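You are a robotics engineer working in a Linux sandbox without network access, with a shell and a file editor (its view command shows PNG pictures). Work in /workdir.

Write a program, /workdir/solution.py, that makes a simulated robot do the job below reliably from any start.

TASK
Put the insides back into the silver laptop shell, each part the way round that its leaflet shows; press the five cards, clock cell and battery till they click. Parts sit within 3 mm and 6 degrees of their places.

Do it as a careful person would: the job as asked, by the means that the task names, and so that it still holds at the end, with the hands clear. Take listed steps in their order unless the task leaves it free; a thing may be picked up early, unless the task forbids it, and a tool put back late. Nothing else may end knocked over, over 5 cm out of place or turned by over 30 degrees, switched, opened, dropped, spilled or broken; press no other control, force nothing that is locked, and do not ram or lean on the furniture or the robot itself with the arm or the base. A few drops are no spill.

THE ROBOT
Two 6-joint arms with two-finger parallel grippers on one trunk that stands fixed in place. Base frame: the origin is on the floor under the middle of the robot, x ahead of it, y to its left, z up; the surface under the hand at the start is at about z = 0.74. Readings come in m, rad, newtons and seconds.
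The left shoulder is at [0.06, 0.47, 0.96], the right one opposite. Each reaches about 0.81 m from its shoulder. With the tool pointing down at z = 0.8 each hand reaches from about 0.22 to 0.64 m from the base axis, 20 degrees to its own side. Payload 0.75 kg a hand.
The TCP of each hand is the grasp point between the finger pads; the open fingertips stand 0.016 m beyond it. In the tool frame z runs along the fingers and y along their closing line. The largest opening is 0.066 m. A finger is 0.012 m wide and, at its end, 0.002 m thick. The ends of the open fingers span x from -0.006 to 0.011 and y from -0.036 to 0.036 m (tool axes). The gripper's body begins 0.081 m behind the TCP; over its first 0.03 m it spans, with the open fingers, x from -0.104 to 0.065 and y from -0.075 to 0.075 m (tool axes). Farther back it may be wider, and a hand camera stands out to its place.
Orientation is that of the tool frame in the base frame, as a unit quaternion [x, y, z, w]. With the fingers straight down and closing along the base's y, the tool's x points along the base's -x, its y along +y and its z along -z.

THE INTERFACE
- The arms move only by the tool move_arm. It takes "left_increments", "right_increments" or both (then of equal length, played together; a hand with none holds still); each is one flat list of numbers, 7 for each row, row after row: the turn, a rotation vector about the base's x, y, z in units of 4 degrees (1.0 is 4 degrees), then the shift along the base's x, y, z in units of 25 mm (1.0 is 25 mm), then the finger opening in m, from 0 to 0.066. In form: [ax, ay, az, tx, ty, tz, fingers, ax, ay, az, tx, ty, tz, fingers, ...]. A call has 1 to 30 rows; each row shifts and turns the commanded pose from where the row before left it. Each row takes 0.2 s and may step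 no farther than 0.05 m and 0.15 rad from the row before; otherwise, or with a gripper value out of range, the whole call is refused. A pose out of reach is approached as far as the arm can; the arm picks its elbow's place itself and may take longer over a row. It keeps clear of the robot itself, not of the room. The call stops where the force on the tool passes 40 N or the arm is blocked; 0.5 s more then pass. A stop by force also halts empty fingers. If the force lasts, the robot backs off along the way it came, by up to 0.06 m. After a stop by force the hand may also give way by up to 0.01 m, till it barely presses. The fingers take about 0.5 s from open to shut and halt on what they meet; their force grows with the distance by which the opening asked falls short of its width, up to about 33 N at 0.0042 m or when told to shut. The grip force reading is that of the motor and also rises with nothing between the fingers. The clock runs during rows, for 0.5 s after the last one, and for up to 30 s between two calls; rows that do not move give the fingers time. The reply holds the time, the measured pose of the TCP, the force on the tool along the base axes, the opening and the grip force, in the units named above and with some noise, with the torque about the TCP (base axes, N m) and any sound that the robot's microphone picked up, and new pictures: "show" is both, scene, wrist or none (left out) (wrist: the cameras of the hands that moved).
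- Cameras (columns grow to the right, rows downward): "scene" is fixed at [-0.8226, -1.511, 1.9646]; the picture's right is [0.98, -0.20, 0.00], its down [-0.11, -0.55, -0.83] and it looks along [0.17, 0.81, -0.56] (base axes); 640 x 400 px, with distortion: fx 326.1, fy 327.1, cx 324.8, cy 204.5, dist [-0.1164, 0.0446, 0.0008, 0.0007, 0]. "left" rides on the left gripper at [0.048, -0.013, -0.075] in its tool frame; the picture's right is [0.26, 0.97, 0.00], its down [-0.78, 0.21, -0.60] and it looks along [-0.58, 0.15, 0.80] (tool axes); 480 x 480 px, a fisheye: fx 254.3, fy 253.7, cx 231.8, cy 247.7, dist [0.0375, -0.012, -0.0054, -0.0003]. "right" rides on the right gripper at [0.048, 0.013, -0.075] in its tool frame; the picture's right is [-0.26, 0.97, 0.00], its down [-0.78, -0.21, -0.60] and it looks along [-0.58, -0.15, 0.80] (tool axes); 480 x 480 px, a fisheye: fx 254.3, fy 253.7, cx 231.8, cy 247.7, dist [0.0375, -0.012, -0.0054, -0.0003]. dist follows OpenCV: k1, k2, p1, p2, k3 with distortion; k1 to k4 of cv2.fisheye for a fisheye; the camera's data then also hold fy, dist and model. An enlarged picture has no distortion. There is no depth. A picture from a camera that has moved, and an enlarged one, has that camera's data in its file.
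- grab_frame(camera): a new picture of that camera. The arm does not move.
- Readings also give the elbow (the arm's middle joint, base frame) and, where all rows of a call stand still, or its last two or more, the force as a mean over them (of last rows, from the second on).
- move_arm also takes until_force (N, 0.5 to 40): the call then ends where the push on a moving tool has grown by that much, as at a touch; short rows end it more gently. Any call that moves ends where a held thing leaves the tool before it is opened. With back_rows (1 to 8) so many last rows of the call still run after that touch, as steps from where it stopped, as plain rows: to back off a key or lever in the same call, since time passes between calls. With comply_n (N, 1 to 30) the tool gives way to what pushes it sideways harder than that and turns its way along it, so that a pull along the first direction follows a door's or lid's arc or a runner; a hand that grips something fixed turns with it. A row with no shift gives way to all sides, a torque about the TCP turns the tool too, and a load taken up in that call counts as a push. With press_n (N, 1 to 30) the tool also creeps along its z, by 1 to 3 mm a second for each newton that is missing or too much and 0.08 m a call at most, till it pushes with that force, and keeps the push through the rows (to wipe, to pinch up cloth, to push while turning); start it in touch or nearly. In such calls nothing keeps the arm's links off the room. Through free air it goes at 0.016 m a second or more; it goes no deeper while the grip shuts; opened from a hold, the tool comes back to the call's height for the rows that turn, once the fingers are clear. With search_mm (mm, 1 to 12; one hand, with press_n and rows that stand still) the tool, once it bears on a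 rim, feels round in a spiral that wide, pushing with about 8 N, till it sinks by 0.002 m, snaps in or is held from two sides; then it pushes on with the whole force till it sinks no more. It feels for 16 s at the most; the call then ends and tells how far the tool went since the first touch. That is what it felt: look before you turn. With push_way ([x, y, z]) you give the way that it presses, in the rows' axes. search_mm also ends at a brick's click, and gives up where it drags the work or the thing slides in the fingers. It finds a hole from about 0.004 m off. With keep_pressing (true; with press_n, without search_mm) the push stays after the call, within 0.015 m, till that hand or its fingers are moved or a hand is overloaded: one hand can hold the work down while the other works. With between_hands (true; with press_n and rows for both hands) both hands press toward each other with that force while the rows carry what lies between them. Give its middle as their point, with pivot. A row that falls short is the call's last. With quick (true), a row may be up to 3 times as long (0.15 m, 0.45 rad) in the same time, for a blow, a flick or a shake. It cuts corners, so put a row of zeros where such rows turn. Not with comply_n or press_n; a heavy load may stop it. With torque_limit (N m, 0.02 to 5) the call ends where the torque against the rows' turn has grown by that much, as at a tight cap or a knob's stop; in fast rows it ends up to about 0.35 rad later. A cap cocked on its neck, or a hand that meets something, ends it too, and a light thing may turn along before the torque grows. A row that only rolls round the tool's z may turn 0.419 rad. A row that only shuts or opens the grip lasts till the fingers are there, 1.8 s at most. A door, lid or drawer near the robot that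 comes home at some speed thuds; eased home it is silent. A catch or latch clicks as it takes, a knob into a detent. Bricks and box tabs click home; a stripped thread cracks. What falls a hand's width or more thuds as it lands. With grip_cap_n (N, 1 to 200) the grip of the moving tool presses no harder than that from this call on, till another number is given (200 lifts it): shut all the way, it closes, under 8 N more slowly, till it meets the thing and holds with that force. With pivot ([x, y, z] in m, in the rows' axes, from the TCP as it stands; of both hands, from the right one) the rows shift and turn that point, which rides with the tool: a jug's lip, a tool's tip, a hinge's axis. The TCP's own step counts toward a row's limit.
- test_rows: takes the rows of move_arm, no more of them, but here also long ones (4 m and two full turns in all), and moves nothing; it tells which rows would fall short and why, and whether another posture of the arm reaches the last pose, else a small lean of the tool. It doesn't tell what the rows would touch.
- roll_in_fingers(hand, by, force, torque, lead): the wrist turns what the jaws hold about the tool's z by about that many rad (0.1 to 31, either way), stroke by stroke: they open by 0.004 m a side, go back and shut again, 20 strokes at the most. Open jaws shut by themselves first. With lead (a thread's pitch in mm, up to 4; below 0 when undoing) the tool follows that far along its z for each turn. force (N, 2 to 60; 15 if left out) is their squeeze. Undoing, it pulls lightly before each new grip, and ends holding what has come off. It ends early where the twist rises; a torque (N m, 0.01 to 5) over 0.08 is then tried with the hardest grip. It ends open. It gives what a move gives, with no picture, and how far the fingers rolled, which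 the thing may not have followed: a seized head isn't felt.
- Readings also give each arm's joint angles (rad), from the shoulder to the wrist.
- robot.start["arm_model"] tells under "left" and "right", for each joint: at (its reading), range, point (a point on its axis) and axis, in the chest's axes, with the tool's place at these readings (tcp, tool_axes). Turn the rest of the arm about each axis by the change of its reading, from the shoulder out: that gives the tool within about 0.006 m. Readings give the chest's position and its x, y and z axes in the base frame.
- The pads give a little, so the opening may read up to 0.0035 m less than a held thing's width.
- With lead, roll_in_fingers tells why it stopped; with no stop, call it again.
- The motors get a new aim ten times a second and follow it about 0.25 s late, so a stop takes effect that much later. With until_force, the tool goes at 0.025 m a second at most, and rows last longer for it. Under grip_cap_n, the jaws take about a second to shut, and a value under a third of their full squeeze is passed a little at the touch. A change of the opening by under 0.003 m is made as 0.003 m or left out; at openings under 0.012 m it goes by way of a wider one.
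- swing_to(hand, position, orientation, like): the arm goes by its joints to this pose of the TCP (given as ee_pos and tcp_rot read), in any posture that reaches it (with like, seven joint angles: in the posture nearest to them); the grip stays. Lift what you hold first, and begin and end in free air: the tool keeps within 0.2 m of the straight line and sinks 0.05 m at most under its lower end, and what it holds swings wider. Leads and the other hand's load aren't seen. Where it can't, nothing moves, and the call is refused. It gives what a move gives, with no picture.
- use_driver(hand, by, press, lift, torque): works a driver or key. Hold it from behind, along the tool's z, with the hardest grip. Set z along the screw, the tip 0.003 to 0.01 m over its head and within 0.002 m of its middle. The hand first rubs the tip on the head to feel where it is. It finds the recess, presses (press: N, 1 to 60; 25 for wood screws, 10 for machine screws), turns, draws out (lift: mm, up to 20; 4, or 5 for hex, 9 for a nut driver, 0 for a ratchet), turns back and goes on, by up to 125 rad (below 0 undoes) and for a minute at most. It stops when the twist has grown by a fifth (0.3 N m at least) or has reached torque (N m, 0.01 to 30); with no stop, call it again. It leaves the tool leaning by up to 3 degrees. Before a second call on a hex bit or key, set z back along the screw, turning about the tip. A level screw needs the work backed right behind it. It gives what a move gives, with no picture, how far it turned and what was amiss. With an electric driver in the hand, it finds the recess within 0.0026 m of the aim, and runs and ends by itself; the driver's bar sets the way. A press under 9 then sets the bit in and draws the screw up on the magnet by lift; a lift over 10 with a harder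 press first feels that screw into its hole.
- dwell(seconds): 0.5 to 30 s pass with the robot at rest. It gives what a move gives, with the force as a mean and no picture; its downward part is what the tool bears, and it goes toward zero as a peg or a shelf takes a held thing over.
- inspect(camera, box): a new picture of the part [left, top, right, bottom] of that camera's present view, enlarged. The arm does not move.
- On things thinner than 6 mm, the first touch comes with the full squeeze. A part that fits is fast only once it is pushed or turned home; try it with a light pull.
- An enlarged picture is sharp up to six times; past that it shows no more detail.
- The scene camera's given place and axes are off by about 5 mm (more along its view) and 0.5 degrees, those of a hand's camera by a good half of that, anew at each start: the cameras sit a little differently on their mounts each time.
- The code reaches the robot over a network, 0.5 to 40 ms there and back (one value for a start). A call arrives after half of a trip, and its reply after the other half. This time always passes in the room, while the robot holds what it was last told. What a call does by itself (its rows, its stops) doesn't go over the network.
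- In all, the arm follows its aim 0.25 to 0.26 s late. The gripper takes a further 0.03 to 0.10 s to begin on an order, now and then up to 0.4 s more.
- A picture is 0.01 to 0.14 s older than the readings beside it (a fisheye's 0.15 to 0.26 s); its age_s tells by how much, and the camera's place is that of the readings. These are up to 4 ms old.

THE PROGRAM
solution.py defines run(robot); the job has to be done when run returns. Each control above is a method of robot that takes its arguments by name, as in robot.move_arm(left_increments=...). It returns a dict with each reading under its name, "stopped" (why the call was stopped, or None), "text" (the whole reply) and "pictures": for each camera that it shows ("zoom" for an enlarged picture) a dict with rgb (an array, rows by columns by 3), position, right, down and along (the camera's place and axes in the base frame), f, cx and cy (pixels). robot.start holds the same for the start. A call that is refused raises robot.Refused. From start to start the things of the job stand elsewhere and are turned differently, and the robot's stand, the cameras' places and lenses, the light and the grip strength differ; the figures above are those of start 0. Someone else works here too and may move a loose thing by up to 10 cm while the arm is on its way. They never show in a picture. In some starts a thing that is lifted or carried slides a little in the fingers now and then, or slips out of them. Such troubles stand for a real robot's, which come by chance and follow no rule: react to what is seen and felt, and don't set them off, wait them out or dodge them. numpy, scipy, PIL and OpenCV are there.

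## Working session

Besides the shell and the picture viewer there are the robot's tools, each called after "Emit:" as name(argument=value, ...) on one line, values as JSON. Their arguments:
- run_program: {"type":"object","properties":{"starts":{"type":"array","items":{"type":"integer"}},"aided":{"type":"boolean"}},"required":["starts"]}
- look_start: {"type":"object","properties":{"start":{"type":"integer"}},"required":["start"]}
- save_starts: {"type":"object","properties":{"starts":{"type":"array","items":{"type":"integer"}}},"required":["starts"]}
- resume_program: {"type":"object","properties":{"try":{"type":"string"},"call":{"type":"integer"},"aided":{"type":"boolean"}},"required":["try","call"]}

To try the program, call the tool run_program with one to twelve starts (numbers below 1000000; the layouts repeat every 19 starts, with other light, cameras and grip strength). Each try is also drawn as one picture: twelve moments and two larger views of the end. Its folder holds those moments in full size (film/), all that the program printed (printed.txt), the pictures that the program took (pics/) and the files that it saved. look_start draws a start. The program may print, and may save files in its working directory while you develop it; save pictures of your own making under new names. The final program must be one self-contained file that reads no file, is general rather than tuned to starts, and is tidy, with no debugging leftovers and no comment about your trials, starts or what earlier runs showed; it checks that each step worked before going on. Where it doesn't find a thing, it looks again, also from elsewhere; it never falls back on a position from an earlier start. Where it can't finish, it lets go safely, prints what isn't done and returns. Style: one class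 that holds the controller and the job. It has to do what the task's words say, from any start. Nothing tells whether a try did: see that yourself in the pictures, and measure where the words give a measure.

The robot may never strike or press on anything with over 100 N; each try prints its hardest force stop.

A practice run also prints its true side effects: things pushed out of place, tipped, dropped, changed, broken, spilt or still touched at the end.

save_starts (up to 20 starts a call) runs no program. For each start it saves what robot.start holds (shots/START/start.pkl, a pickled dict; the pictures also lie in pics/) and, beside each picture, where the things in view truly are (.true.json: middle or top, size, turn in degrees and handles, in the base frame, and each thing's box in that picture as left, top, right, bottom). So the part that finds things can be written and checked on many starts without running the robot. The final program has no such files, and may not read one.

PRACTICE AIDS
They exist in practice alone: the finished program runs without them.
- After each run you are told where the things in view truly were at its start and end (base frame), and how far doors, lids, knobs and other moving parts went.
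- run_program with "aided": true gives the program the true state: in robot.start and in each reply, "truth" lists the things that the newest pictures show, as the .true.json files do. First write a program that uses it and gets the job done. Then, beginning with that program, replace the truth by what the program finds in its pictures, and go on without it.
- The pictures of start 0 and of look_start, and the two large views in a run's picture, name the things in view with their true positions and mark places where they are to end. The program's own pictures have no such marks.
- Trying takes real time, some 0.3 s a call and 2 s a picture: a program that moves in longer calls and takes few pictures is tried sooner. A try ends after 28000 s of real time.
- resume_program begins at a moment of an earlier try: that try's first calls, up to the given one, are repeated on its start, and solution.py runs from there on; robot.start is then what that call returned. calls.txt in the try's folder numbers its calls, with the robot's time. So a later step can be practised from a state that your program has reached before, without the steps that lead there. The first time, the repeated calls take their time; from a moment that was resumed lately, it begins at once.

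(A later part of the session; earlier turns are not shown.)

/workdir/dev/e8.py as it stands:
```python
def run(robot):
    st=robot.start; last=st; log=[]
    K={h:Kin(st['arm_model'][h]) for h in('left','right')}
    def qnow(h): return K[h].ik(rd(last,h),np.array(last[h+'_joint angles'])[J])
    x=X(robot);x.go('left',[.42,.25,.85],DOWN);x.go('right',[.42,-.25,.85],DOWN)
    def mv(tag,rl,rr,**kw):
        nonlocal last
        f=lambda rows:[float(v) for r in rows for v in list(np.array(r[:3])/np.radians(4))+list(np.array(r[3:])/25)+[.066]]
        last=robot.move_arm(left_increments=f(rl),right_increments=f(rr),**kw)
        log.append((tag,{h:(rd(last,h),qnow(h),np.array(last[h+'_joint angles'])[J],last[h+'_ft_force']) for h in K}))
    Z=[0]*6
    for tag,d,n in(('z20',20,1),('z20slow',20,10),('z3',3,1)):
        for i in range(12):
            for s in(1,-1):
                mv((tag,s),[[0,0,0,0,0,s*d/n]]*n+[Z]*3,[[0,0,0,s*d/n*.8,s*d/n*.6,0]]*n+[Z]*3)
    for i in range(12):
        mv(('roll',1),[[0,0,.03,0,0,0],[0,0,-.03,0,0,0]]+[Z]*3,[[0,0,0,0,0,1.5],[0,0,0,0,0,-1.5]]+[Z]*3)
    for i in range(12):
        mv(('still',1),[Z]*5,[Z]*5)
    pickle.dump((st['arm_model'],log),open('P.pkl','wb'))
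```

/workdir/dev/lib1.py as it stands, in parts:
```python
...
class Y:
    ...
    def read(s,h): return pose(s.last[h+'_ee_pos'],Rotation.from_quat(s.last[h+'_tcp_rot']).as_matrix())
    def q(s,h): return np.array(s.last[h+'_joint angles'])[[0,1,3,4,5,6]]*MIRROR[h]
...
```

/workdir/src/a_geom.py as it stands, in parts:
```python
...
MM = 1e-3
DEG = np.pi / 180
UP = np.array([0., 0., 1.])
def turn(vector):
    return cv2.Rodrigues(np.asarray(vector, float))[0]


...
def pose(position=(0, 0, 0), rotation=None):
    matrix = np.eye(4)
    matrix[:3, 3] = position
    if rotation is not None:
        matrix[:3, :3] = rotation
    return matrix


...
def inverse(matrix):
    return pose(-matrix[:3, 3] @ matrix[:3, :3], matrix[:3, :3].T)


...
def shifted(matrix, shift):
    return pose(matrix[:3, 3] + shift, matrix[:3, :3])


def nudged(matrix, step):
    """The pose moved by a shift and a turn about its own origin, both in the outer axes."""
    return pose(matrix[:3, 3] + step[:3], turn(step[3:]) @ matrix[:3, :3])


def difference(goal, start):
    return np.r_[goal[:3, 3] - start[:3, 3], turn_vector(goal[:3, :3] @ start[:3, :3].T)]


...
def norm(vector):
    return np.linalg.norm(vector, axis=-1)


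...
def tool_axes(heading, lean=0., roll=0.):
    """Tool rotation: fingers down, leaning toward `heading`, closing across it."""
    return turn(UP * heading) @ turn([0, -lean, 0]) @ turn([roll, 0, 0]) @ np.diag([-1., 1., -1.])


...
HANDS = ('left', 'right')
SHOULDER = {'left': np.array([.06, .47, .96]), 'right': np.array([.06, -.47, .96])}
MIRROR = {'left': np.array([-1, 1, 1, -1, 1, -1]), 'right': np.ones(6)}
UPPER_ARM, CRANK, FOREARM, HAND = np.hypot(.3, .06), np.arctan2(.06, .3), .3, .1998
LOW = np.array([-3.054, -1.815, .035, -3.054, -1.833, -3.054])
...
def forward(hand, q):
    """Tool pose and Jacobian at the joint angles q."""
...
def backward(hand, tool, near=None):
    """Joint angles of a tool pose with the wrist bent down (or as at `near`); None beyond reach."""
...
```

Emit:
run_program(starts=[1,2,3], aided=true)

```text
start 1: the program ran to its end; ended at 342 s after 194 calls; force stops 0; side effects: none; picture: runs/021_start1/film.png
truly, at the start (base frame, m): silver laptop shell middle [0.458, 0.088, 0.749], turned -91.0 degrees; blue main board middle [0.364, 0.393, 0.748], turned -89.0 degrees; black blower middle [0.284, 0.584, 0.745], turned -66.0 degrees; disk caddy middle [0.399, 0.586, 0.745], turned -6.0 degrees; slim disc drive middle [0.333, -0.215, 0.747], turned -113.0 degrees; card reader middle [0.367, -0.371, 0.744], turned 65.0 degrees; small port board middle [0.279, 0.043, 0.744], turned -32.0 degrees; yellow charging jack middle [0.483, -0.424, 0.747], turned 19.0 degrees; small speaker middle [0.713, 0.453, 0.746], turned -111.0 degrees; left lid hinge middle [0.637, 0.234, 0.766], turned -125.0 degrees; small speaker middle [0.73, -0.309, 0.746], turned 174.0 degrees; right lid hinge middle [0.777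, 0.435, 0.766], turned -67.0 degrees; copper heat pipe middle [0.683, 0.33, 0.743], turned 18.0 degrees; dual core chip middle [0.568, -0.368, 0.755], turned 1.0 degrees; long battery block middle [0.65, 0.07, 0.749], turned -93.0 degrees; memory card middle [0.564, -0.172, 0.754], turned -89.0 degrees
truly, at the end (base frame, m): silver laptop shell middle [0.458, 0.088, 0.749], turned -91.0 degrees; blue main board middle [0.364, 0.393, 0.748], turned -89.0 degrees; black blower middle [0.284, 0.584, 0.745], turned -66.0 degrees; disk caddy middle [0.399, 0.586, 0.745], turned -6.0 degrees; slim disc drive middle [0.333, -0.215, 0.747], turned -113.0 degrees; card reader middle [0.367, -0.371, 0.744], turned 65.0 degrees; small port board middle [0.279, 0.043, 0.744], turned -32.0 degrees; yellow charging jack middle [0.483, -0.424, 0.747], turned 19.0 degrees; small speaker middle [0.713, 0.453, 0.746], turned -111.0 degrees; left lid hinge middle [0.637, 0.234, 0.766], turned -125.0 degrees; small speaker middle [0.73, -0.309, 0.746], turned 174.0 degrees; right lid hinge middle [0.777, 0.435, 0.766], turned -67.0 degrees; copper heat pipe middle [0.683, 0.33, 0.743], turned 18.0 degrees; dual core chip middle [0.568, -0.368, 0.755], turned 1.0 degrees; long battery block middle [0.65, 0.07, 0.749], turned -93.0 degrees; memory card middle [0.564, -0.172, 0.754], turned -89.0 degrees

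start 2: the program ran to its end; ended at 338 s after 194 calls; force stops 0; side effects: none; picture: runs/021_start2/film.png
truly, at the start (base frame, m): silver laptop shell middle [0.376, -0.015, 0.749], turned 88.0 degrees; blue main board middle [0.374, 0.28, 0.748], turned -85.0 degrees; black blower middle [0.281, 0.459, 0.745], turned 2.0 degrees; disk caddy middle [0.378, 0.445, 0.745], turned 168.0 degrees; slim disc drive middle [0.312, -0.323, 0.747], turned 19.0 degrees; card reader middle [0.355, -0.457, 0.744], turned 45.0 degrees; small port board middle [0.713, -0.355, 0.744], turned 32.0 degrees; yellow charging jack middle [0.421, -0.291, 0.747], turned 164.0 degrees; small speaker middle [0.716, 0.337, 0.746], turned -43.0 degrees; left lid hinge middle [0.568, 0.165, 0.766], turned 79.0 degrees; small speaker middle [0.728, -0.267, 0.746], turned 179.0 degrees; right lid hinge middle [0.631, 0.091, 0.766], turned 82.0 degrees; copper heat pipe middle [0.55, 0.312, 0.753], turned -95.0 degrees; dual core chip middle [0.585, -0.461, 0.755], turned 1.0 degrees; long battery block middle [0.613, -0.073, 0.749], turned 119.0 degrees; memory card middle [0.583, -0.265, 0.754], turned -89.0 degrees
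truly, at the end (base frame, m): silver laptop shell middle [0.376, -0.015, 0.749], turned 88.0 degrees; blue main board middle [0.374, 0.28, 0.748], turned -85.0 degrees; black blower middle [0.281, 0.459, 0.745], turned 2.0 degrees; disk caddy middle [0.378, 0.445, 0.745], turned 168.0 degrees; slim disc drive middle [0.312, -0.323, 0.747], turned 19.0 degrees; card reader middle [0.355, -0.457, 0.744], turned 45.0 degrees; small port board middle [0.713, -0.355, 0.744], turned 32.0 degrees; yellow charging jack middle [0.421, -0.291, 0.747], turned 164.0 degrees; small speaker middle [0.716, 0.337, 0.746], turned -43.0 degrees; left lid hinge middle [0.568, 0.165, 0.766], turned 79.0 degrees; small speaker middle [0.728, -0.267, 0.746], turned 179.0 degrees; right lid hinge middle [0.631, 0.091, 0.766], turned 82.0 degrees; copper heat pipe middle [0.55, 0.312, 0.753], turned -95.0 degrees; dual core chip middle [0.585, -0.461, 0.755], turned 1.0 degrees; long battery block middle [0.613, -0.073, 0.749], turned 119.0 degrees; memory card middle [0.583, -0.265, 0.754], turned -89.0 degrees

start 3: the program ran to its end; ended at 334 s after 194 calls; force stops 0; side effects: none; picture: runs/021_start3/film.png
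truly, at the start (base frame, m): silver laptop shell middle [0.363, 0.001, 0.749], turned -93.0 degrees; blue main board middle [0.299, 0.289, 0.748], turned -90.0 degrees; black blower middle [0.259, 0.488, 0.745], turned -36.0 degrees; disk caddy middle [0.384, 0.432, 0.745], turned -99.0 degrees; slim disc drive middle [0.294, -0.334, 0.747], turned -104.0 degrees; card reader middle [0.273, -0.478, 0.744], turned 129.0 degrees; small port board middle [0.638, -0.456, 0.744], turned 59.0 degrees; yellow charging jack middle [0.307, -0.228, 0.747], turned -102.0 degrees; small speaker middle [0.654, 0.263, 0.746], turned 102.0 degrees; left lid hinge middle [0.563, 0.481, 0.766], turned 0.0 degrees; small speaker middle [0.535, -0.172, 0.746], turned -170.0 degrees; right lid hinge middle [0.688, 0.348, 0.766], turned -163.0 degrees; copper heat pipe middle [0.489, 0.28, 0.746], turned -97.0 degrees; dual core chip middle [0.531, -0.464, 0.755], turned -2.0 degrees; long battery block middle [0.558, 0.025, 0.749], turned -79.0 degrees; memory card middle [0.538, -0.268, 0.754], turned -92.0 degrees
truly, at the end (base frame, m): silver laptop shell middle [0.363, 0.001, 0.749], turned -93.0 degrees; blue main board middle [0.299, 0.289, 0.748], turned -90.0 degrees; black blower middle [0.259, 0.488, 0.745], turned -36.0 degrees; disk caddy middle [0.384, 0.432, 0.745], turned -99.0 degrees; slim disc drive middle [0.294, -0.334, 0.747], turned -104.0 degrees; card reader middle [0.273, -0.478, 0.744], turned 129.0 degrees; small port board middle [0.638, -0.456, 0.744], turned 59.0 degrees; yellow charging jack middle [0.307, -0.228, 0.747], turned -102.0 degrees; small speaker middle [0.654, 0.263, 0.746], turned 102.0 degrees; left lid hinge middle [0.563, 0.481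, 0.766], turned 0.0 degrees; small speaker middle [0.535, -0.172, 0.746], turned -170.0 degrees; right lid hinge middle [0.688, 0.348, 0.766], turned -163.0 degrees; copper heat pipe middle [0.489, 0.28, 0.746], turned -97.0 degrees; dual core chip middle [0.531, -0.464, 0.755], turned -2.0 degrees; long battery block middle [0.558, 0.025, 0.749], turned -79.0 degrees; memory card middle [0.538, -0.268, 0.754], turned -92.0 degrees
```

```bash
cd /workdir; cat > dev/lag.py <<'E'
import sys,pickle;exec(open('src/a_geom.py').read())
np.set_printoptions(precision=2,suppress=True,linewidth=170)
def grav(h,q):
    T,J=forward(h,q);w=T[:3,3]-HAND*T[:3,2]
    up=np.sin(q[1]+CRANK);fa=np.sin(q[1]+q[2]);
    hand=-(J[2]-np.cross(J[3:].T,T[:3,2]*HAND*0)[:,2]);return up,fa,-np.cross(J[3:].T,T[:3,2])[:,2],-np.cross(J[3:].T,T[:3,0])[:,2]
for st in (1,2,3):
  D=pickle.load(open('runs/021_start%d/D.pkl'%st,'rb'))
  for h in HANDS:
    d=[x for x in D if x[0]==h];
    Q=np.array([backward(h,x[2],x[3]) for x in d]);Qr=np.array([x[3] for x in d])
    L=np.array([backward(h,x[1],x[3]) for x in d])-Qr;S=np.array([x[4] for x in d])
    tau=np.array([forward(h,x[3])[1].T@x[5] for x in d])
    G=[grav(h,q) for q in Qr];m=np.abs(S[:,0])==1;m[::5]=False
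    print(st,h,'fkerr',np.mean([(forward(h,x[3])[0][:3,3]-x[2][:3,3])@x[2][:3,:3] for x in d],0)*1e3,'creep',((Qr[4::5]-Qr[3::5])*S[3::5]).mean(0)*1e3)
    for j in range(6):
        f=np.array([[g[0]*(j==1),g[1]*(j in(1,2)),g[2][j],g[3][j]] for g in G])
        A=np.c_[np.ones(len(d)),f,S[:,j],S[:,j]*f[:,0],S[:,j]*f[:,1]];c=np.linalg.solve(A[m].T@A[m]+1e-3*np.eye(8),A[m].T@L[m,j])
        B=np.c_[A[:,:5],L[:,j]];k=np.linalg.lstsq(B,tau[:,j],rcond=None)[0]
        print('  ',j,c*1e3,'res %.2f'%((L[m,j]-A[m]@c).std()*1e3),'K %.0f res %.2f'%(k[5],(tau[:,j]-B@k).std()),-k[:5]/k[5]*1e3)
E
python3 dev/lag.py
```

```text
1 left fkerr [-0.14 -0.05  0.33] creep [0.38 1.06 2.   0.62 0.81 0.88]
   0 [4.23 0.   0.   0.   0.   6.98 0.   0.  ] res 2.76 K -46 res 0.27 [4.39 0.   0.   0.   0.  ]
   1 [ -4.98 -12.96 -17.98  -9.23  -7.44   9.37   9.99  -4.19] res 4.05 K -39 res 1.00 [-108.87 -108.97  211.45   -7.5    17.93]
   2 [15.5   0.   -7.5   7.04 11.77 10.39  0.   -3.24] res 7.05 K -140 res 1.52 [ 26.7    0.   -13.45 -11.89  15.86]
   3 [ -0.98   0.     0.   264.09  -2.27   4.25   0.     0.  ] res 2.57 K 4 res 0.14 [ -3.46   0.    -0.   105.1    1.2 ]
   4 [-4.18  0.    0.   -5.09  0.74  1.61  0.    0.  ] res 4.51 K 29 res 1.44 [-14.91   0.    -0.    71.77  -4.38]
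   5 [ 2.43  0.    0.    0.   64.4   4.88  0.    0.  ] res 4.16 K -9 res 0.06 [ 2.64 -0.    0.    0.   71.8 ]
1 right fkerr [-0.21  0.05  0.33] creep [ 0.31  1.25  2.19  0.56  0.44 -0.13]
   0 [2.17 0.   0.   0.   0.   4.32 0.   0.  ] res 2.33 K -38 res 0.32 [2.16 0.   0.   0.   0.  ]
   1 [ -4.22 -22.81  11.68  -3.7   10.87  -4.03   3.03  16.98] res 2.41 K -73 res 1.03 [-18.99 -35.    44.83  11.97  16.85]
   2 [ -1.36   0.   -22.55  -0.94  -9.79   9.64   0.    -2.39] res 3.52 K -212 res 1.36 [ -3.62   0.   -19.46  -9.05 -10.32]
   3 [ -0.29   0.     0.   308.22   3.05   4.3    0.     0.  ] res 3.04 K -3 res 0.15 [  -9.65   -0.     -0.   2031.79  -10.32]
   4 [ 3.95  0.    0.   -3.15  4.36  2.    0.    0.  ] res 4.46 K -46 res 1.23 [-6.78  0.    0.   -3.54 -2.68]
   5 [  9.33   0.     0.     0.   -11.82   5.34   0.     0.  ] res 4.76 K -7 res 0.07 [ 7.12 -0.    0.    0.    8.55]
2 left fkerr [-0.12 -0.05  0.37] creep [0.5  0.75 1.31 0.38 0.44 0.38]
   0 [3.85 0.   0.   0.   0.   5.75 0.   0.  ] res 2.83 K -35 res 0.28 [4.2 0.  0.  0.  0. ]
   1 [ -2.91 -24.02   0.81  -7.08  -0.42  12.32  10.77  -7.4 ] res 4.40 K -42 res 1.06 [-122.57 -135.26  255.98    8.27   25.34]
   2 [ 25.     0.   -21.31   2.27   8.46   8.8    0.    -2.78] res 7.10 K -137 res 1.68 [ 37.24  -0.   -27.    -4.97  16.1 ]
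   3 [  0.1    0.     0.   262.88  -1.11   3.82   0.     0.  ] res 2.67 K 3 res 0.14 [  -1.24    0.     -0.   -896.03    8.65]
   4 [-15.31   0.     0.    -0.23  -5.41   1.85   0.     0.  ] res 5.25 K 12 res 1.42 [-59.65  -0.     0.   113.8  -50.05]
   5 [-1.84  0.    0.    0.    6.12  6.37  0.    0.  ] res 4.76 K -9 res 0.06 [-1.95 -0.    0.    0.   38.82]
2 right fkerr [-0.22  0.01  0.27] creep [1.19 1.56 0.75 0.62 0.31 1.69]
   0 [1.56 0.   0.   0.   0.   4.36 0.   0.  ] res 2.23 K -38 res 0.25 [0.97 0.   0.   0.   0.  ]
   1 [-14.95 -24.58   7.27  -2.78  -4.42  -5.     3.86  18.57] res 2.73 K -55 res 0.74 [-47.77 -47.73  97.2   19.59  23.87]
   2 [ -4.56   0.   -12.37  -3.1   -6.28  13.27   0.    -9.82] res 4.24 K -180 res 1.32 [-6.87 -0.   -0.87 -5.31  1.08]
   3 [ -1.93   0.     0.   215.65   0.66   3.46   0.     0.  ] res 2.40 K -9 res 0.16 [ -4.36  -0.     0.   593.82  -5.56]
   4 [  4.01   0.     0.   -11.02   2.6    1.65   0.     0.  ] res 4.37 K -43 res 1.13 [-0.75  0.    0.    0.05  1.49]
   5 [9.32 0.   0.   0.   2.69 4.92 0.   0.  ] res 4.39 K -9 res 0.07 [8.85 0.   0.   0.   0.25]
3 left fkerr [-0.13  0.01  0.37] creep [0.38 1.06 2.06 0.31 0.31 0.06]
   0 [3.07 0.   0.   0.   0.   5.15 0.   0.  ] res 2.83 K -35 res 0.29 [2.97 0.   0.   0.   0.  ]
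   1 [ -5.17 -23.59  -1.56 -12.02  -6.95   4.15   8.97   3.16] res 4.50 K -37 res 1.02 [-141.52 -126.73  253.32  -18.61    3.9 ]
   2 [ 36.73   0.   -24.28  11.19  19.43   2.18   0.     4.75] res 7.60 K -139 res 1.52 [ 37.7   -0.   -21.29  -2.73  21.39]
   3 [  1.81   0.     0.   250.83  -0.59   4.16   0.     0.  ] res 2.67 K -4 res 0.12 [  5.13  -0.    -0.   398.99  -2.73]
   4 [-21.91   0.     0.    -4.79 -12.31   1.35   0.     0.  ] res 5.75 K 57 res 1.37 [-26.83  -0.    -0.    23.43 -15.69]
   5 [-3.11  0.    0.    0.    5.87  3.77  0.    0.  ] res 4.25 K -6 res 0.06 [-3.22  0.    0.    0.   29.93]
3 right fkerr [-0.24  0.03  0.28] creep [0.19 0.81 1.13 0.75 0.56 0.81]
   0 [1.75 0.   0.   0.   0.   5.35 0.   0.  ] res 2.64 K -41 res 0.27 [1.49 0.   0.   0.   0.  ]
   1 [-19.92 -23.7    0.92  -6.52 -11.37   4.5    6.58   4.83] res 2.61 K -58 res 0.88 [-49.4  -59.37  89.8   16.75  15.45]
   2 [ 0.89  0.    2.99  4.11  6.95 11.65  0.   -6.74] res 4.30 K -191 res 1.27 [ 7.63 -0.   -1.17  3.71 11.52]
   3 [ -1.88   0.     0.   291.23  -5.56   3.57   0.     0.  ] res 3.12 K -10 res 0.16 [ -3.77   0.     0.   234.17  -6.7 ]
   4 [ -1.07   0.     0.   -11.16  -3.16   1.9    0.     0.  ] res 4.68 K -14 res 1.22 [  6.27  -0.     0.   -22.71  20.95]
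   5 [ 7.44  0.    0.    0.   34.41  5.23  0.    0.  ] res 5.26 K -7 res 0.07 [ 5.89 -0.    0.    0.   37.45]
```

```bash
cd /workdir; cat > /tmp/x.py <<'E'
import sys,pickle;exec(open('src/a_geom.py').read())
np.set_printoptions(precision=2,suppress=True,linewidth=190)
D=pickle.load(open('runs/021_start3/D.pkl','rb'))
for x in D[:25]+D[80:100]:
    h=x[0];L=backward(h,x[1],x[3])-x[3];tau=forward(h,x[3])[1].T@x[5]
    print(h[0],x[3].round(1),x[4],(L*1e3).round(0),tau)
E
python3 /tmp/x.py; sed -n 1,12p runs/021_start3/calls.txt | cut -c1-300
```

```text
l [-0.4  0.9  0.9  0.   0.9 -0. ] [ 1 -1 -1  1 -1 -1] [  5. -45.  13.   5. -23. -11.] [ 0.1   0.51 -1.14  0.02 -1.17  0.06]
l [-0.4  0.9  1.  -0.   1.   0. ] [-1  1  1 -1  1  1] [ -5. -14.   7.   2.  -9.  -1.] [ 0.29 -2.4  -1.96  0.08 -0.75 -0.03]
l [-0.4  0.9  0.9 -0.   1.   0. ] [ 1  1 -1 -1  1  1] [  4. -19.   4.   4. -14.  -6.] [0.17 1.32 3.63 0.11 2.81 0.02]
l [-0.4  0.9  0.9  0.   0.9 -0. ] [-1 -1  1  1 -1 -1] [ -3. -45.  16.   7. -21.  -8.] [ 0.13 -0.37 -3.54  0.   -2.93  0.04]
l [-0.4  0.9  0.9  0.   0.9 -0. ] [-2 -2  2  2 -2 -2] [ -3. -45.  14.   7. -21.  -8.] [ 0.41 -0.39 -3.4   0.08 -2.8   0.02]
l [-0.3  0.3  2.  -0.   0.8 -0.1] [ 1 -1 -1 -1  1 -1] [  6. -25.  -6.   4. -12. -10.] [-0.45  2.27  1.54 -0.05  0.11  0.09]
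l [-0.3  0.3  2.   0.   0.7 -0.1] [-1  1  1  1 -1  1] [ -4.  -2.   6.   3. -13.  -0.] [ 0.43 -1.53 -1.4  -0.02 -0.32 -0.13]
l [-0.3  0.2  2.   0.   0.7 -0.1] [ 1 -1 -1  1 -1 -1] [  6. -24.  -6.   3. -15. -12.] [-0.04  1.61  0.69 -0.01 -0.07  0.03]
l [-0.3  0.3  2.  -0.   0.8 -0.1] [-1  1  1 -1  1  1] [ -6.  -1.   3.   5. -12.  -7.] [-0.   -0.7   0.11  0.01  0.25  0.  ]
l [-0.3  0.3  2.  -0.   0.8 -0.1] [-2  2  2 -2  2  2] [ -6.  -2.   3.   5. -12.  -7.] [ 0.07 -0.59  0.13 -0.04  0.23 -0.05]
l [-0.4  0.8  1.1 -0.   0.6  0. ] [ 1 -1  1 -1 -1  1] [  6. -41.   6.   5. -11.  -6.] [-0.61  0.77 -2.57 -0.11 -1.94 -0.01]
l [-0.4  0.8  1.1  0.   0.6 -0. ] [-1  1 -1  1  1 -1] [ -3.  -7. -12.   7.  -6. -13.] [-0.32 -0.25  2.17 -0.03  1.62  0.05]
l [-0.4  0.8  1.1 -0.   0.6  0. ] [-1  1 -1 -1 -1  1] [ -3.  -9.  -8.  -7. -15.  11.] [ 0.71  0.21  2.63  0.11  1.9  -0.07]
l [-0.4  0.8  1.1  0.   0.6 -0. ] [ 1 -1  1  1  1 -1] [  6. -42.  15.   7. -19. -13.] [-0.28 -0.52 -3.37 -0.06 -2.34  0.01]
l [-0.4  0.8  1.1  0.   0.6 -0. ] [ 2 -2  2  2  2 -2] [  6. -41.  11.   7. -19. -13.] [-0.36  0.4  -2.62 -0.07 -2.    0.01]
l [-0.1  0.6  1.5 -0.   0.9  0.1] [ 1 -1 -1 -1 -1  1] [  6. -31.  -7.   2. -18.   0.] [-0.05  2.33  1.28 -0.01  0.12 -0.03]
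l [-0.1  0.6  1.5  0.   0.9  0. ] [-1  1  1  1  1 -1] [-3. -3. -2.  3. -5. -5.] [-0.01 -1.35 -0.56 -0.03  0.06 -0.01]
l [-0.1  0.6  1.5  0.   0.9  0. ] [ 1  1 -1  1  1 -1] [  6.  -7. -10.   5. -10.  -8.] [-0.13  0.66  2.72  0.02  1.66  0.03]
l [-0.1  0.6  1.5 -0.   0.9  0.1] [-1 -1  1 -1 -1  1] [ -3. -33.   5.   0.  -9.  -2.] [-0.07  0.15 -2.79 -0.   -1.93 -0.01]
l [-0.1  0.6  1.5 -0.   0.9  0.1] [-2 -2  2 -2 -2  2] [ -3. -31.   5.   0.  -9.  -2.] [ 0.38 -0.28 -3.04  0.12 -1.95 -0.05]
l [ 0.   0.5  1.6  0.   1.  -0.7] [ 1  1 -1  1  1  1] [ 11.   1. -17.   5.  -3.   2.] [-0.44  0.46  2.57 -0.33  1.54 -0.12]
l [ 0.   0.4  1.7 -0.   1.  -0.7] [-1 -1  1 -1 -1 -1] [ -1. -24.  -5.   2.  -5. -10.] [-0.03  0.03 -2.76  0.12 -1.86  0.08]
l [ 0.   0.4  1.7  0.   1.  -0.7] [ 1 -1  1  1 -1 -1] [  5. -22.  -5.   9.  -5.  -7.] [ 0.11  0.31 -1.69 -0.02 -1.32 -0.  ]
l [ 0.   0.5  1.6 -0.   1.  -0.7] [-1  1 -1 -1  1  1] [ -3.   1. -17.  -0.  -5.   2.] [ 0.39 -0.03  2.47  0.21  1.64 -0.02]
l [ 0.   0.5  1.6 -0.   1.  -0.7] [-2  2 -2 -2  2  2] [ -3.  -1. -15.  -0.  -5.   2.] [ 0.15  0.81  3.03  0.07  1.73 -0.09]
r [ 0.9  0.4  1.8 -0.   0.8  0.5] [ 1 -1  1 -1 -1  1] [  6. -41.  12.  -3.  -5.   6.] [-0.53  0.51 -2.73 -0.18 -1.87 -0.03]
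r [0.9 0.5 1.8 0.  0.8 0.5] [-1  1 -1  1  1 -1] [ -3. -10. -13.   2.   6.   1.] [0.2  0.29 2.7  0.07 1.61 0.05]
r [ 0.9  0.4  1.8 -0.   0.8  0.5] [-1 -1  1 -1 -1  1] [ -3. -36.   3.  -5.   5.  17.] [ 0.12  0.06 -3.05  0.02 -1.91 -0.04]
r [0.9 0.5 1.8 0.  0.8 0.5] [ 1  1 -1  1  1 -1] [  6. -10. -14.   2.   6.   3.] [-0.09  0.33  2.56 -0.01  1.49  0.06]
r [0.9 0.5 1.8 0.  0.8 0.5] [ 2  2 -2  2  2 -2] [  6. -10. -13.  -2.   5.   7.] [-0.21 -0.03  2.24 -0.05  1.41  0.04]
r [ 0.6  0.8  1.1  0.   1.  -0. ] [-1 -1  1  1 -1 -1] [ -5. -46.   3.   0.   0.  -1.] [ 0.72 -0.41 -3.5   0.23 -2.66  0.06]
r [ 0.7  0.8  1.1 -0.   1.   0. ] [ 1  1 -1 -1  1  1] [  7. -18.  -9.  -3.   3.  10.] [-0.19  1.37  3.74 -0.07  2.56 -0.02]
r [ 0.6  0.8  1.1 -0.   1.  -0. ] [-1 -1 -1 -1  1 -1] [ -7. -48.  -2.   2.  -4.  -8.] [ 0.54  2.65  0.66  0.3  -0.54  0.12]
r [0.7 0.8 1.1 0.  1.  0. ] [ 1  1  1  1 -1  1] [  8. -11.  -3.   2.   5.  10.] [-0.29 -1.57 -0.91 -0.15 -0.13 -0.04]
r [0.7 0.8 1.1 0.  1.  0. ] [ 2  2  2  2 -2  2] [  8. -11.  -3.   2.   5.  10.] [-0.3  -1.8  -0.97 -0.15 -0.11 -0.06]
r [0.8 0.2 2.2 0.  0.7 0.6] [ 1  1 -1  1 -1  1] [  5.  -7. -15.   3.   6.  10.] [-0.4   0.43  2.58 -0.32  1.44 -0.11]
r [ 0.8  0.1  2.2 -0.   0.7  0.6] [-1 -1  1 -1  1 -1] [ -5. -27.   2.   2.   5.  -1.] [ 0.18  0.35 -2.17  0.2  -1.49  0.09]
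r [ 0.8  0.2  2.2 -0.   0.7  0.6] [-1  1 -1 -1 -1  1] [ -1.  -9. -10.  -0.   2.  10.] [ 0.67  0.62  2.67  0.13  1.43 -0.11]
r [0.8 0.2 2.2 0.  0.8 0.6] [ 1 -1  1  1  1 -1] [  9. -30.   5.   0.   4.   3.] [-0.29  0.05 -2.24 -0.11 -1.44  0.04]
r [0.8 0.2 2.2 0.  0.8 0.6] [ 2 -2  2  2  2 -2] [  9. -30.   5.   0.   4.   3.] [ 0.03  0.23 -2.05  0.03 -1.37  0.03]
r [ 0.7 -0.   2.4  0.   0.6  0.5] [-1  1  1  1  1 -1] [-11.  -5.  -0.   7.   6. -11.] [ 0.17 -1.16 -1.28  0.08 -0.27  0.02]
r [ 0.7 -0.1  2.4 -0.   0.6  0.6] [ 1 -1 -1 -1 -1  1] [ 12. -23. -14.  -9.   5.  15.] [-0.06  1.6   1.65  0.01  0.43  0.03]
r [ 0.7 -0.1  2.4  0.   0.6  0.6] [ 1 -1 -1  1 -1  1] [  6. -19. -14.  10.   7.   6.] [-0.31  1.17  1.02 -0.34  0.14 -0.17]
r [ 0.7 -0.   2.4 -0.   0.6  0.5] [-1  1  1 -1  1 -1] [-2.  0. -5. -2.  8.  4.] [ 0.29 -0.78 -0.68  0.18 -0.1   0.02]
r [ 0.7 -0.   2.4 -0.   0.6  0.5] [-2  2  2 -2  2 -2] [-2. -2. -5.  4.  6.  1.] [-0.02 -0.66  0.   -0.03  0.22 -0.04]
1 2.5 s move_arm
2 4.2 s move_arm
3 6.7 s move_arm
4 8.0 s move_arm
5 9.5 s move_arm
6 11.5 s dwell
7 13.4 s move_arm
8 14.7 s move_arm
9 16.6 s move_arm
10 18.6 s move_arm
11 20.7 s move_arm
12 22.7 s dwell
```

```bash
cd /workdir; cat > dev/lag.py <<'E'
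import sys,pickle;exec(open('src/a_geom.py').read())
from scipy.optimize import least_squares
np.set_printoptions(precision=1,suppress=True,linewidth=190)
def loads(h,q):
    T,J=forward(h,q)
    hand=-np.cross(J[3:].T,T[:3,2])[:,2]
    return np.sin(q[1]+CRANK),np.sin(q[1]+q[2]),hand
for st in (1,2,3):
  D=pickle.load(open('runs/021_start%d/D.pkl'%st,'rb'))
  for h in HANDS:
    d=[x for i,x in enumerate(D) if x[0]==h and i%5 in(1,2,3)]
    G=[loads(h,x[3]) for x in d];Js=[forward(h,x[3]) for x in d]
    def res(v,show=0):
        o=[]
        for x,g,(T,J) in zip(d,G,Js):
            l1=v[6]*g[0]+v[7]*g[1]+v[8]*g[2][1];l2=v[9]*g[1]+v[10]*g[2][2]
            sag=-np.array([0,l1,l2,0,v[11]*g[2][4],0]);db=v[12:18]+np.array([0,v[18]*l1,v[19]*l2,0,0,0])
            C=forward(h,x[3]+(sag+db*x[4])*1e-3)[0]@inverse(T)@x[2]
            o.append(difference(C,x[1])*1e3-v[:6])
        o=np.array(o)
        return o if show else np.r_[(o*[1,1,1,.2,.2,.2]).ravel(),v*.01]
    s=least_squares(res,np.zeros(20),loss='soft_l1');v=s.x
    print(st,h,'off',v[:6],'sag',v[6:12],'db',v[12:18],v[18:]*10,'res',res(v,1).std(0))
E
python3 dev/lag.py
```

```text
1 left off [ 0.4 -2.2  1.2 -0.1 -1.2 -1.5] sag [14.9 11.9  6.7  9.7 -2.6  7.7] db [ 7.   3.2 11.2  2.2  1.   4.5] [ 4.3 -4.9] res [0.7 0.8 0.8 2.8 2.9 2.7]
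1 right off [-0.5 -1.1  0.2 -0.8 -0.3  6.1] sag [12.7 12.8  5.7 11.5  1.5  2.3] db [4.2 1.3 9.4 1.9 1.7 4.4] [ 5.4 -1.5] res [0.6 0.7 0.8 3.  3.6 3.2]
2 left off [ 0.4 -2.3  3.9 -0.5 -2.3 -4.4] sag [15.9 11.   4.5 11.4  2.4  3.4] db [5.9 2.5 9.5 2.1 2.2 6. ] [ 4.5 -2. ] res [1.  0.9 1.1 2.9 3.9 2.6]
2 right off [-0.8 -0.6 -0.3  0.4  0.2  5.4] sag [14.9 13.4  3.9  7.3  4.4  9. ] db [4.3 0.3 9.7 1.6 1.1 5. ] [ 5.6 -6. ] res [0.8 0.8 0.9 2.7 3.  2.9]
3 left off [ 0.2 -2.3  4.  -1.6 -1.  -4.5] sag [16.7 10.   2.1 10.3  7.9 -0.1] db [5.2 2.3 6.1 2.4 1.1 3.7] [4.8 0.1] res [0.8 0.9 0.8 2.3 3.  2.6]
3 right off [ 1.3  0.  -1.2  0.   0.4  3.2] sag [ 22.2   3.6   0.6  10.1  11.4 -10.4] db [5.6 5.5 8.3 2.  1.4 4.8] [ 4.3 -1.4] res [0.8 0.6 1.1 3.1 4.1 3.1]
```

```bash
cd /workdir; sed -i 's/\.3, \.1998$/.3, .1995/' src/a_geom.py; cat >> src/a_geom.py <<'E'


STIFFNESS = np.array([43., 265, 227, 78, 37, 10.4])


def slack(hand, q):
    """Where the joints' aims lie from their angles: the sag, and half the width of the friction band."""
    tool, jacobian = forward(hand, q)
    lever = np.cross(tool[:3, 2], jacobian[3:].T)[:, 2]
    forearm = np.sin(q[1] + q[2])
    shoulder = 15 * np.sin(q[1] + CRANK) + 12 * forearm + 5 * lever[1]
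    sag = -np.array([0, shoulder, 10 * forearm + 3 * lever[2], 0, 4 * lever[4], 0])
    return sag * 1e-3, np.array([4.6, 2 + .46 * abs(shoulder), 6.5, 1.8, 1.2, 4.2]) * 1e-3
E
cat > src/m_motion.py <<'E'


WIDEST = .066
TIP = pose((0, 0, .016))


class Setback(Exception):
    """A step that did not work out."""


class LaptopAssembler:
    def __init__(self, robot):
        self.robot = robot
        self.reading = robot.start
        self.offsets = {hand: np.zeros(6) for hand in HANDS}
        self.opening = {hand: WIDEST for hand in HANDS}
        self.aim = {hand: self.joints(hand) + slack(hand, self.joints(hand))[0] for hand in HANDS}

    # Moving. All poses are those of the point between the fingertips.

    def joints(self, hand):
        rough = np.array(self.reading[hand + '_joint angles'])[[0, 1, 3, 4, 5, 6]] * MIRROR[hand]
        tool = pose(self.reading[hand + '_ee_pos'], Rotation.from_quat(self.reading[hand + '_tcp_rot']).as_matrix())
        fine = backward(hand, tool, rough)
        return fine if fine is not None and np.abs(fine - rough).max() < .03 else rough

    def tip(self, hand):
        return forward(hand, self.joints(hand) + self.offsets[hand])[0] @ TIP

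    def solve(self, hand, tip, near=None):
        q = backward(hand, tip @ inverse(TIP), near)
        return None if q is None else q - self.offsets[hand]

    def force(self, hand):
        return np.array(self.reading[hand + '_ft_force'])

    def line(self, hand, goals, pace):
        """Joint angles along straight lines through the goals, one set for each row."""
        start, path = self.tip(hand), [self.joints(hand)]
        for goal in goals:
            step = difference(goal, start)
            count = int(max(norm(step[:3]) / pace, norm(step[3:]) / min(.11, 10 * pace))) + 1
            for share in np.arange(1, count + 1) / count:
                path.append(self.solve(hand, nudged(start, step * share), path[-1]))
                if path[-1] is None:
                    raise Setback('out of reach')
            start = goal
        return path[1:]

    def play(self, hand, path, push=None, opening=None, wait=0, free=True, **options):
        """Follows joint angles, aiming ahead by the joints' sag and friction and by the force to push with."""
        if opening is not None:
            self.opening[hand] = float(np.clip(opening, 0, WIDEST))
        start = before = self.joints(hand)
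        sense, aims = np.zeros(6), []
        for q, force in zip(path, np.broadcast_to(np.zeros(3) if push is None else push, (len(path), 3))):
            sense = np.clip(sense + (q - before) / .0007, -1, 1)
            sag, band = slack(hand, q)
            aims.append(q + sag + band * sense + force @ forward(hand, q)[1][:3] / STIFFNESS)
            before = q
        stopped = self.send(hand, aims + [aims[-1] if aims else self.aim[hand]] * wait, options)
        q = self.joints(hand)
        sag, band = slack(hand, q)
        if free and not stopped:
            slid = (q - start) * sense > .0015
            self.aim[hand] = q + sag + np.where(slid, band * sense, np.clip(self.aim[hand] - q - sag, -band, band))
        return stopped

    def send(self, hand, aims, options):
        rows, before = [], forward(hand, self.aim[hand])[0]
        for aim in aims:
            after = forward(hand, aim)[0]
            step = difference(after, before)
            count = int(max(norm(step[:3]) / .048, norm(step[3:]) / .145)) + 1
            rows += [[*step[3:] / count / (4 * DEG), *step[:3] / count / .025, self.opening[hand]]] * count
            before = after
        for first in range(0, len(rows), 30):
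            increments = [float(value) for row in rows[first:first + 30] for value in row]
            self.reading = self.robot.move_arm(**{hand + '_increments': increments}, **options)
            if self.reading['stopped']:
                self.aim[hand] = self.joints(hand)
                return self.reading['stopped']
        self.aim[hand] = aims[-1]

    def move(self, hand, *goals, pace=.02, **options):
        return self.play(hand, self.line(hand, goals, pace), **options)

    def settle(self, hand, goal, within=.5 * MM, tries=4, **options):
        for _ in range(tries):
            self.move(hand, goal, pace=.004, **options)
            miss = difference(goal, self.tip(hand))
            if max(norm(miss[:3]), norm(miss[3:]) * .05) < within:
                break
E
cat > dev/t8.py <<'E'
import pickle
np.set_printoptions(precision=2,suppress=True,linewidth=170)
def run(robot):
    a=LaptopAssembler(robot);rng=np.random.default_rng(1);E=[]
    for h in HANDS:
        sg=1 if h=='left' else -1
        for i in range(10):
            while 1:
                az=rng.uniform(-.95,.2)*sg;r=rng.uniform(.3,.68);lean=max(0,(r-.55)*4.5)+rng.uniform(0,.15)
                T=pose(SHOULDER[h]*[1,1,0]+[r*np.cos(az),r*np.sin(az),.81],tool_axes(az,lean)@turn([0,0,rng.uniform(-1,1)*(lean<.2)]))
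                q=a.solve(h,T)
                if q is not None and q[1]<1.18 and q[4]>.3 and T[0,3]>.28 and T[1,3]*sg>-.02: break
            e=[]
            def m(G,**k): a.move(h,G,**k);e.append(difference(G,a.tip(h))[:3]*1e3)
            m(shifted(T,UP*.04),pace=.04);m(shifted(T,UP*.015),pace=.006)
            for k in range(3): m(shifted(T,UP*.015),pace=.006)
            m(shifted(T,UP*.010),pace=.003);m(shifted(T,UP*.006),pace=.003);m(shifted(T,UP*.004),pace=.002);m(T,pace=.002)
            a.reading=robot.dwell(seconds=1);e.append(difference(T,a.tip(h))[:3]*1e3)
            E.append(e)
        print(np.sqrt(np.mean(np.square(E[-10:]),0)).T,np.mean(E[-10:],0)[:,2])
    for ax in range(3):
        o=[]
        for i in range(40):
            d=[0]*6+[.066];d[3+ax]=.0003/.025 if i else .012/.025
            r=robot.move_arm(right_increments=d);o.append(r['right_ee_pos'][ax]*1e3)
        print(np.diff(o))
E
cat src/a_geom.py src/m_motion.py dev/t8.py > solution.py
```

```text
(no output)
```

Emit:
run_program(starts=[3], aided=true)

```text
start 3: the program ran to its end; ended at 312 s after 320 calls; force stops 1, the hardest at 40 N; side effects: none; picture: runs/022_start3/film.png
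truly, at the start (base frame, m): silver laptop shell middle [0.363, 0.001, 0.749], turned -93.0 degrees; blue main board middle [0.299, 0.289, 0.748], turned -90.0 degrees; black blower middle [0.259, 0.488, 0.745], turned -36.0 degrees; disk caddy middle [0.384, 0.432, 0.745], turned -99.0 degrees; slim disc drive middle [0.294, -0.334, 0.747], turned -104.0 degrees; card reader middle [0.273, -0.478, 0.744], turned 129.0 degrees; small port board middle [0.638, -0.456, 0.744], turned 59.0 degrees; yellow charging jack middle [0.307, -0.228, 0.747], turned -102.0 degrees; small speaker middle [0.654, 0.263, 0.746], turned 102.0 degrees; left lid hinge middle [0.563, 0.481, 0.766], turned 0.0 degrees; small speaker middle [0.535, -0.172, 0.746], turned -170.0 degrees; right lid hinge middle [0.688, 0.348, 0.766], turned -163.0 degrees; copper heat pipe middle [0.489, 0.28, 0.746], turned -97.0 degrees; dual core chip middle [0.531, -0.464, 0.755], turned -2.0 degrees; long battery block middle [0.558, 0.025, 0.749], turned -79.0 degrees; memory card middle [0.538, -0.268, 0.754], turned -92.0 degrees
truly, at the end (base frame, m): silver laptop shell middle [0.363, 0.001, 0.749], turned -93.0 degrees; blue main board middle [0.299, 0.289, 0.748], turned -90.0 degrees; black blower middle [0.259, 0.488, 0.745], turned -36.0 degrees; disk caddy middle [0.384, 0.432, 0.745], turned -99.0 degrees; slim disc drive middle [0.294, -0.334, 0.747], turned -104.0 degrees; card reader middle [0.273, -0.478, 0.744], turned 129.0 degrees; small port board middle [0.638, -0.456, 0.744], turned 59.0 degrees; yellow charging jack middle [0.307, -0.228, 0.747], turned -102.0 degrees; small speaker middle [0.654, 0.263, 0.746], turned 102.0 degrees; left lid hinge middle [0.563, 0.481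, 0.766], turned 0.0 degrees; small speaker middle [0.535, -0.172, 0.746], turned -170.0 degrees; right lid hinge middle [0.688, 0.348, 0.766], turned -163.0 degrees; copper heat pipe middle [0.489, 0.28, 0.746], turned -97.0 degrees; dual core chip middle [0.531, -0.464, 0.755], turned -2.0 degrees; long battery block middle [0.557, -0.029, 0.749], turned -79.0 degrees; memory card middle [0.538, -0.268, 0.754], turned -92.0 degrees
[[3.99 2.02 0.9  0.87 0.72 0.69 0.66 0.8  1.17 1.22]
 [3.49 2.25 0.87 0.67 0.72 0.37 0.74 0.7  0.56 0.56]
 [6.08 3.29 0.89 0.92 0.88 1.24 1.48 0.97 1.43 1.65]] [ 2.33 -1.01  0.43 -0.18  0.41 -0.54 -0.15 -0.4  -0.37  0.06]
[[1.49 1.56 0.55 0.54 0.76 0.77 1.05 0.96 1.2  1.17]
 [2.31 1.77 1.19 0.86 0.72 0.55 0.69 0.98 0.66 0.62]
 [2.84 2.07 1.71 0.69 1.07 1.89 2.67 2.16 2.75 2.87]] [ 0.65 -1.33  1.15  0.14 -0.56 -0.78 -0.54 -0.51 -0.78 -0.32]
[0.2 1.3 0.5 0.2 0.4 0.6 0.1 0.7 0.1 0.1 0.4 0.7 0.  0.7 0.1 0.1 1.1 0.1 0.  0.8 0.1 0.  0.1 1.  0.1 0.  1.1 0.1 0.1 0.1 0.1 0.1 1.4 0.1 0.  0.4 0.  0.3 0.2]
[0.3 0.  0.1 0.1 0.1 0.  0.  0.  0.1 0.  0.  0.3 0.6 0.  0.1 0.2 0.2 0.1 0.9 3.4 4.4 0.1 0.1 0.5 0.1 0.1 0.4 0.7 0.1 0.1 0.9 0.1 0.1 0.  0.1 0.  0.  0.  0. ]
[ 0.1  0.2  0.1  0.1  0.   0.1  0.2  0.1  0.   0.6  0.3  0.2  0.2  0.2  0.1  0.2  0.2 -0.1  0.2  0.2  0.2  0.2 -0.2  0.2  0.2 -0.1  0.2  0.2  0.2  0.1 -0.2  0.2  0.2
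  0.2  0.2  0.1  0.5  0.2  0.2]
```

View /workdir/runs/022_start3/film.png

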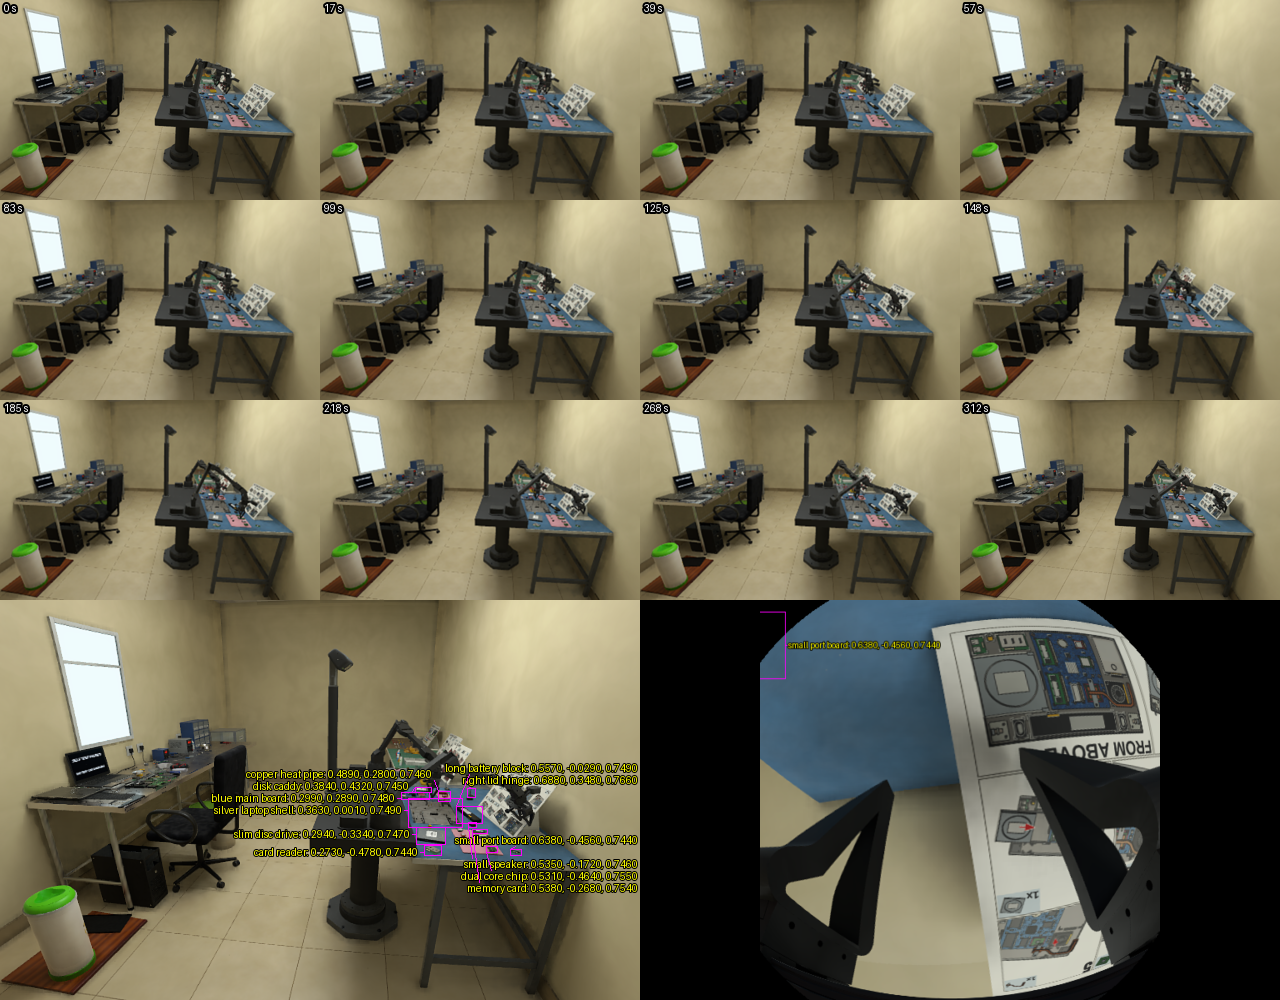

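```bash
cd /workdir; grep -n -v 'move_arm$' runs/022_start3/calls.txt | cut -c1-200 | head -40; ls runs/022_start3 runs/022_start3/film
```

```text
10:10 11.8 s dwell
20:20 22.8 s dwell
30:30 33.4 s dwell
40:40 44.7 s dwell
50:50 54.8 s dwell
60:60 65.7 s dwell
70:70 79.2 s dwell
80:80 91.3 s dwell
90:90 102.3 s dwell
100:100 113.8 s dwell
110:110 125.2 s dwell
120:120 136.0 s dwell
130:130 148.1 s dwell
140:140 157.6 s dwell
150:150 169.7 s dwell
160:160 181.4 s dwell
170:170 192.1 s dwell
180:180 202.7 s dwell
190:190 214.0 s dwell
200:200 226.5 s dwell
runs/022_start3:
calls.txt
film
film.png
pics
printed.txt
solution.py

runs/022_start3/film:
00_0s.png
01_17s.png
02_39s.png
03_57s.png
04_83s.png
05_99s.png
06_125s.png
07_148s.png
08_185s.png
09_218s.png
10_268s.png
11_312s.png
```

```bash
cd /workdir; python3 - <<'E'
s=open('src/m_motion.py').read()
s=s.replace("""        stopped = self.send(""","""        if aims and free:
            # The robot ignores a change of aim under a millimetre; a wiggle within the shoulder's band renews it.
            aims += [aims[-1] - np.eye(6)[1] * np.copysign(min(.009, 1.5 * band[1]), sense[1]), aims[-1]]
        stopped = self.send(""")
open('src/m_motion.py','w').write(s)
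s=open('dev/t8.py').read()
s=s.replace("T[0,3]>.28 and",".28<T[0,3]<.62 and").replace("range(10)","range(12)").replace("-10:","-12:")
s=s[:s.index("    for ax in")]+"    pickle.dump(E,open('E.pkl','wb'))\n"
open('dev/t8.py','w').write(s)
E
cat src/a_geom.py src/m_motion.py dev/t8.py > solution.py
```

```text
(no output)
```

Emit:
run_program(starts=[3], aided=true)

```text
start 3: the program ran to its end; ended at 348 s after 240 calls; force stops 0; side effects: none; picture: runs/023_start3/film.png
truly, at the start (base frame, m): silver laptop shell middle [0.363, 0.001, 0.749], turned -93.0 degrees; blue main board middle [0.299, 0.289, 0.748], turned -90.0 degrees; black blower middle [0.259, 0.488, 0.745], turned -36.0 degrees; disk caddy middle [0.384, 0.432, 0.745], turned -99.0 degrees; slim disc drive middle [0.294, -0.334, 0.747], turned -104.0 degrees; card reader middle [0.273, -0.478, 0.744], turned 129.0 degrees; small port board middle [0.638, -0.456, 0.744], turned 59.0 degrees; yellow charging jack middle [0.307, -0.228, 0.747], turned -102.0 degrees; small speaker middle [0.654, 0.263, 0.746], turned 102.0 degrees; left lid hinge middle [0.563, 0.481, 0.766], turned 0.0 degrees; small speaker middle [0.535, -0.172, 0.746], turned -170.0 degrees; right lid hinge middle [0.688, 0.348, 0.766], turned -163.0 degrees; copper heat pipe middle [0.489, 0.28, 0.746], turned -97.0 degrees; dual core chip middle [0.531, -0.464, 0.755], turned -2.0 degrees; long battery block middle [0.558, 0.025, 0.749], turned -79.0 degrees; memory card middle [0.538, -0.268, 0.754], turned -92.0 degrees
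truly, at the end (base frame, m): silver laptop shell middle [0.363, 0.001, 0.749], turned -93.0 degrees; blue main board middle [0.299, 0.289, 0.748], turned -90.0 degrees; black blower middle [0.259, 0.488, 0.745], turned -36.0 degrees; disk caddy middle [0.384, 0.432, 0.745], turned -99.0 degrees; slim disc drive middle [0.294, -0.334, 0.747], turned -104.0 degrees; card reader middle [0.273, -0.478, 0.744], turned 129.0 degrees; small port board middle [0.638, -0.456, 0.744], turned 59.0 degrees; yellow charging jack middle [0.307, -0.228, 0.747], turned -102.0 degrees; small speaker middle [0.654, 0.263, 0.746], turned 102.0 degrees; left lid hinge middle [0.563, 0.481, 0.766], turned 0.0 degrees; small speaker middle [0.535, -0.172, 0.746], turned -170.0 degrees; right lid hinge middle [0.688, 0.348, 0.766], turned -163.0 degrees; copper heat pipe middle [0.489, 0.28, 0.746], turned -97.0 degrees; dual core chip middle [0.531, -0.464, 0.755], turned -2.0 degrees; long battery block middle [0.558, 0.025, 0.749], turned -79.0 degrees; memory card middle [0.538, -0.268, 0.754], turned -92.0 degrees
[[2.63 1.51 0.89 1.53 2.07 1.18 1.88 2.24 1.98 1.76]
 [2.1  2.1  1.29 0.96 0.73 0.99 1.4  1.24 1.49 1.23]
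 [2.19 1.48 1.57 2.07 1.77 1.83 2.48 2.51 1.69 1.57]] [ 0.06  0.55 -0.58  1.36 -1.29  0.65 -1.47  1.87 -0.74 -0.53]
[[2.02 1.44 1.03 1.51 1.38 1.39 1.59 1.38 1.23 1.42]
 [1.33 1.03 1.03 1.17 0.53 0.54 0.65 0.72 0.38 0.47]
 [2.02 1.85 0.89 1.27 1.28 1.43 1.49 0.91 1.3  1.67]] [ 0.58 -1.2   0.37  0.47 -0.43  0.05 -0.33  0.11  0.16  0.58]
```

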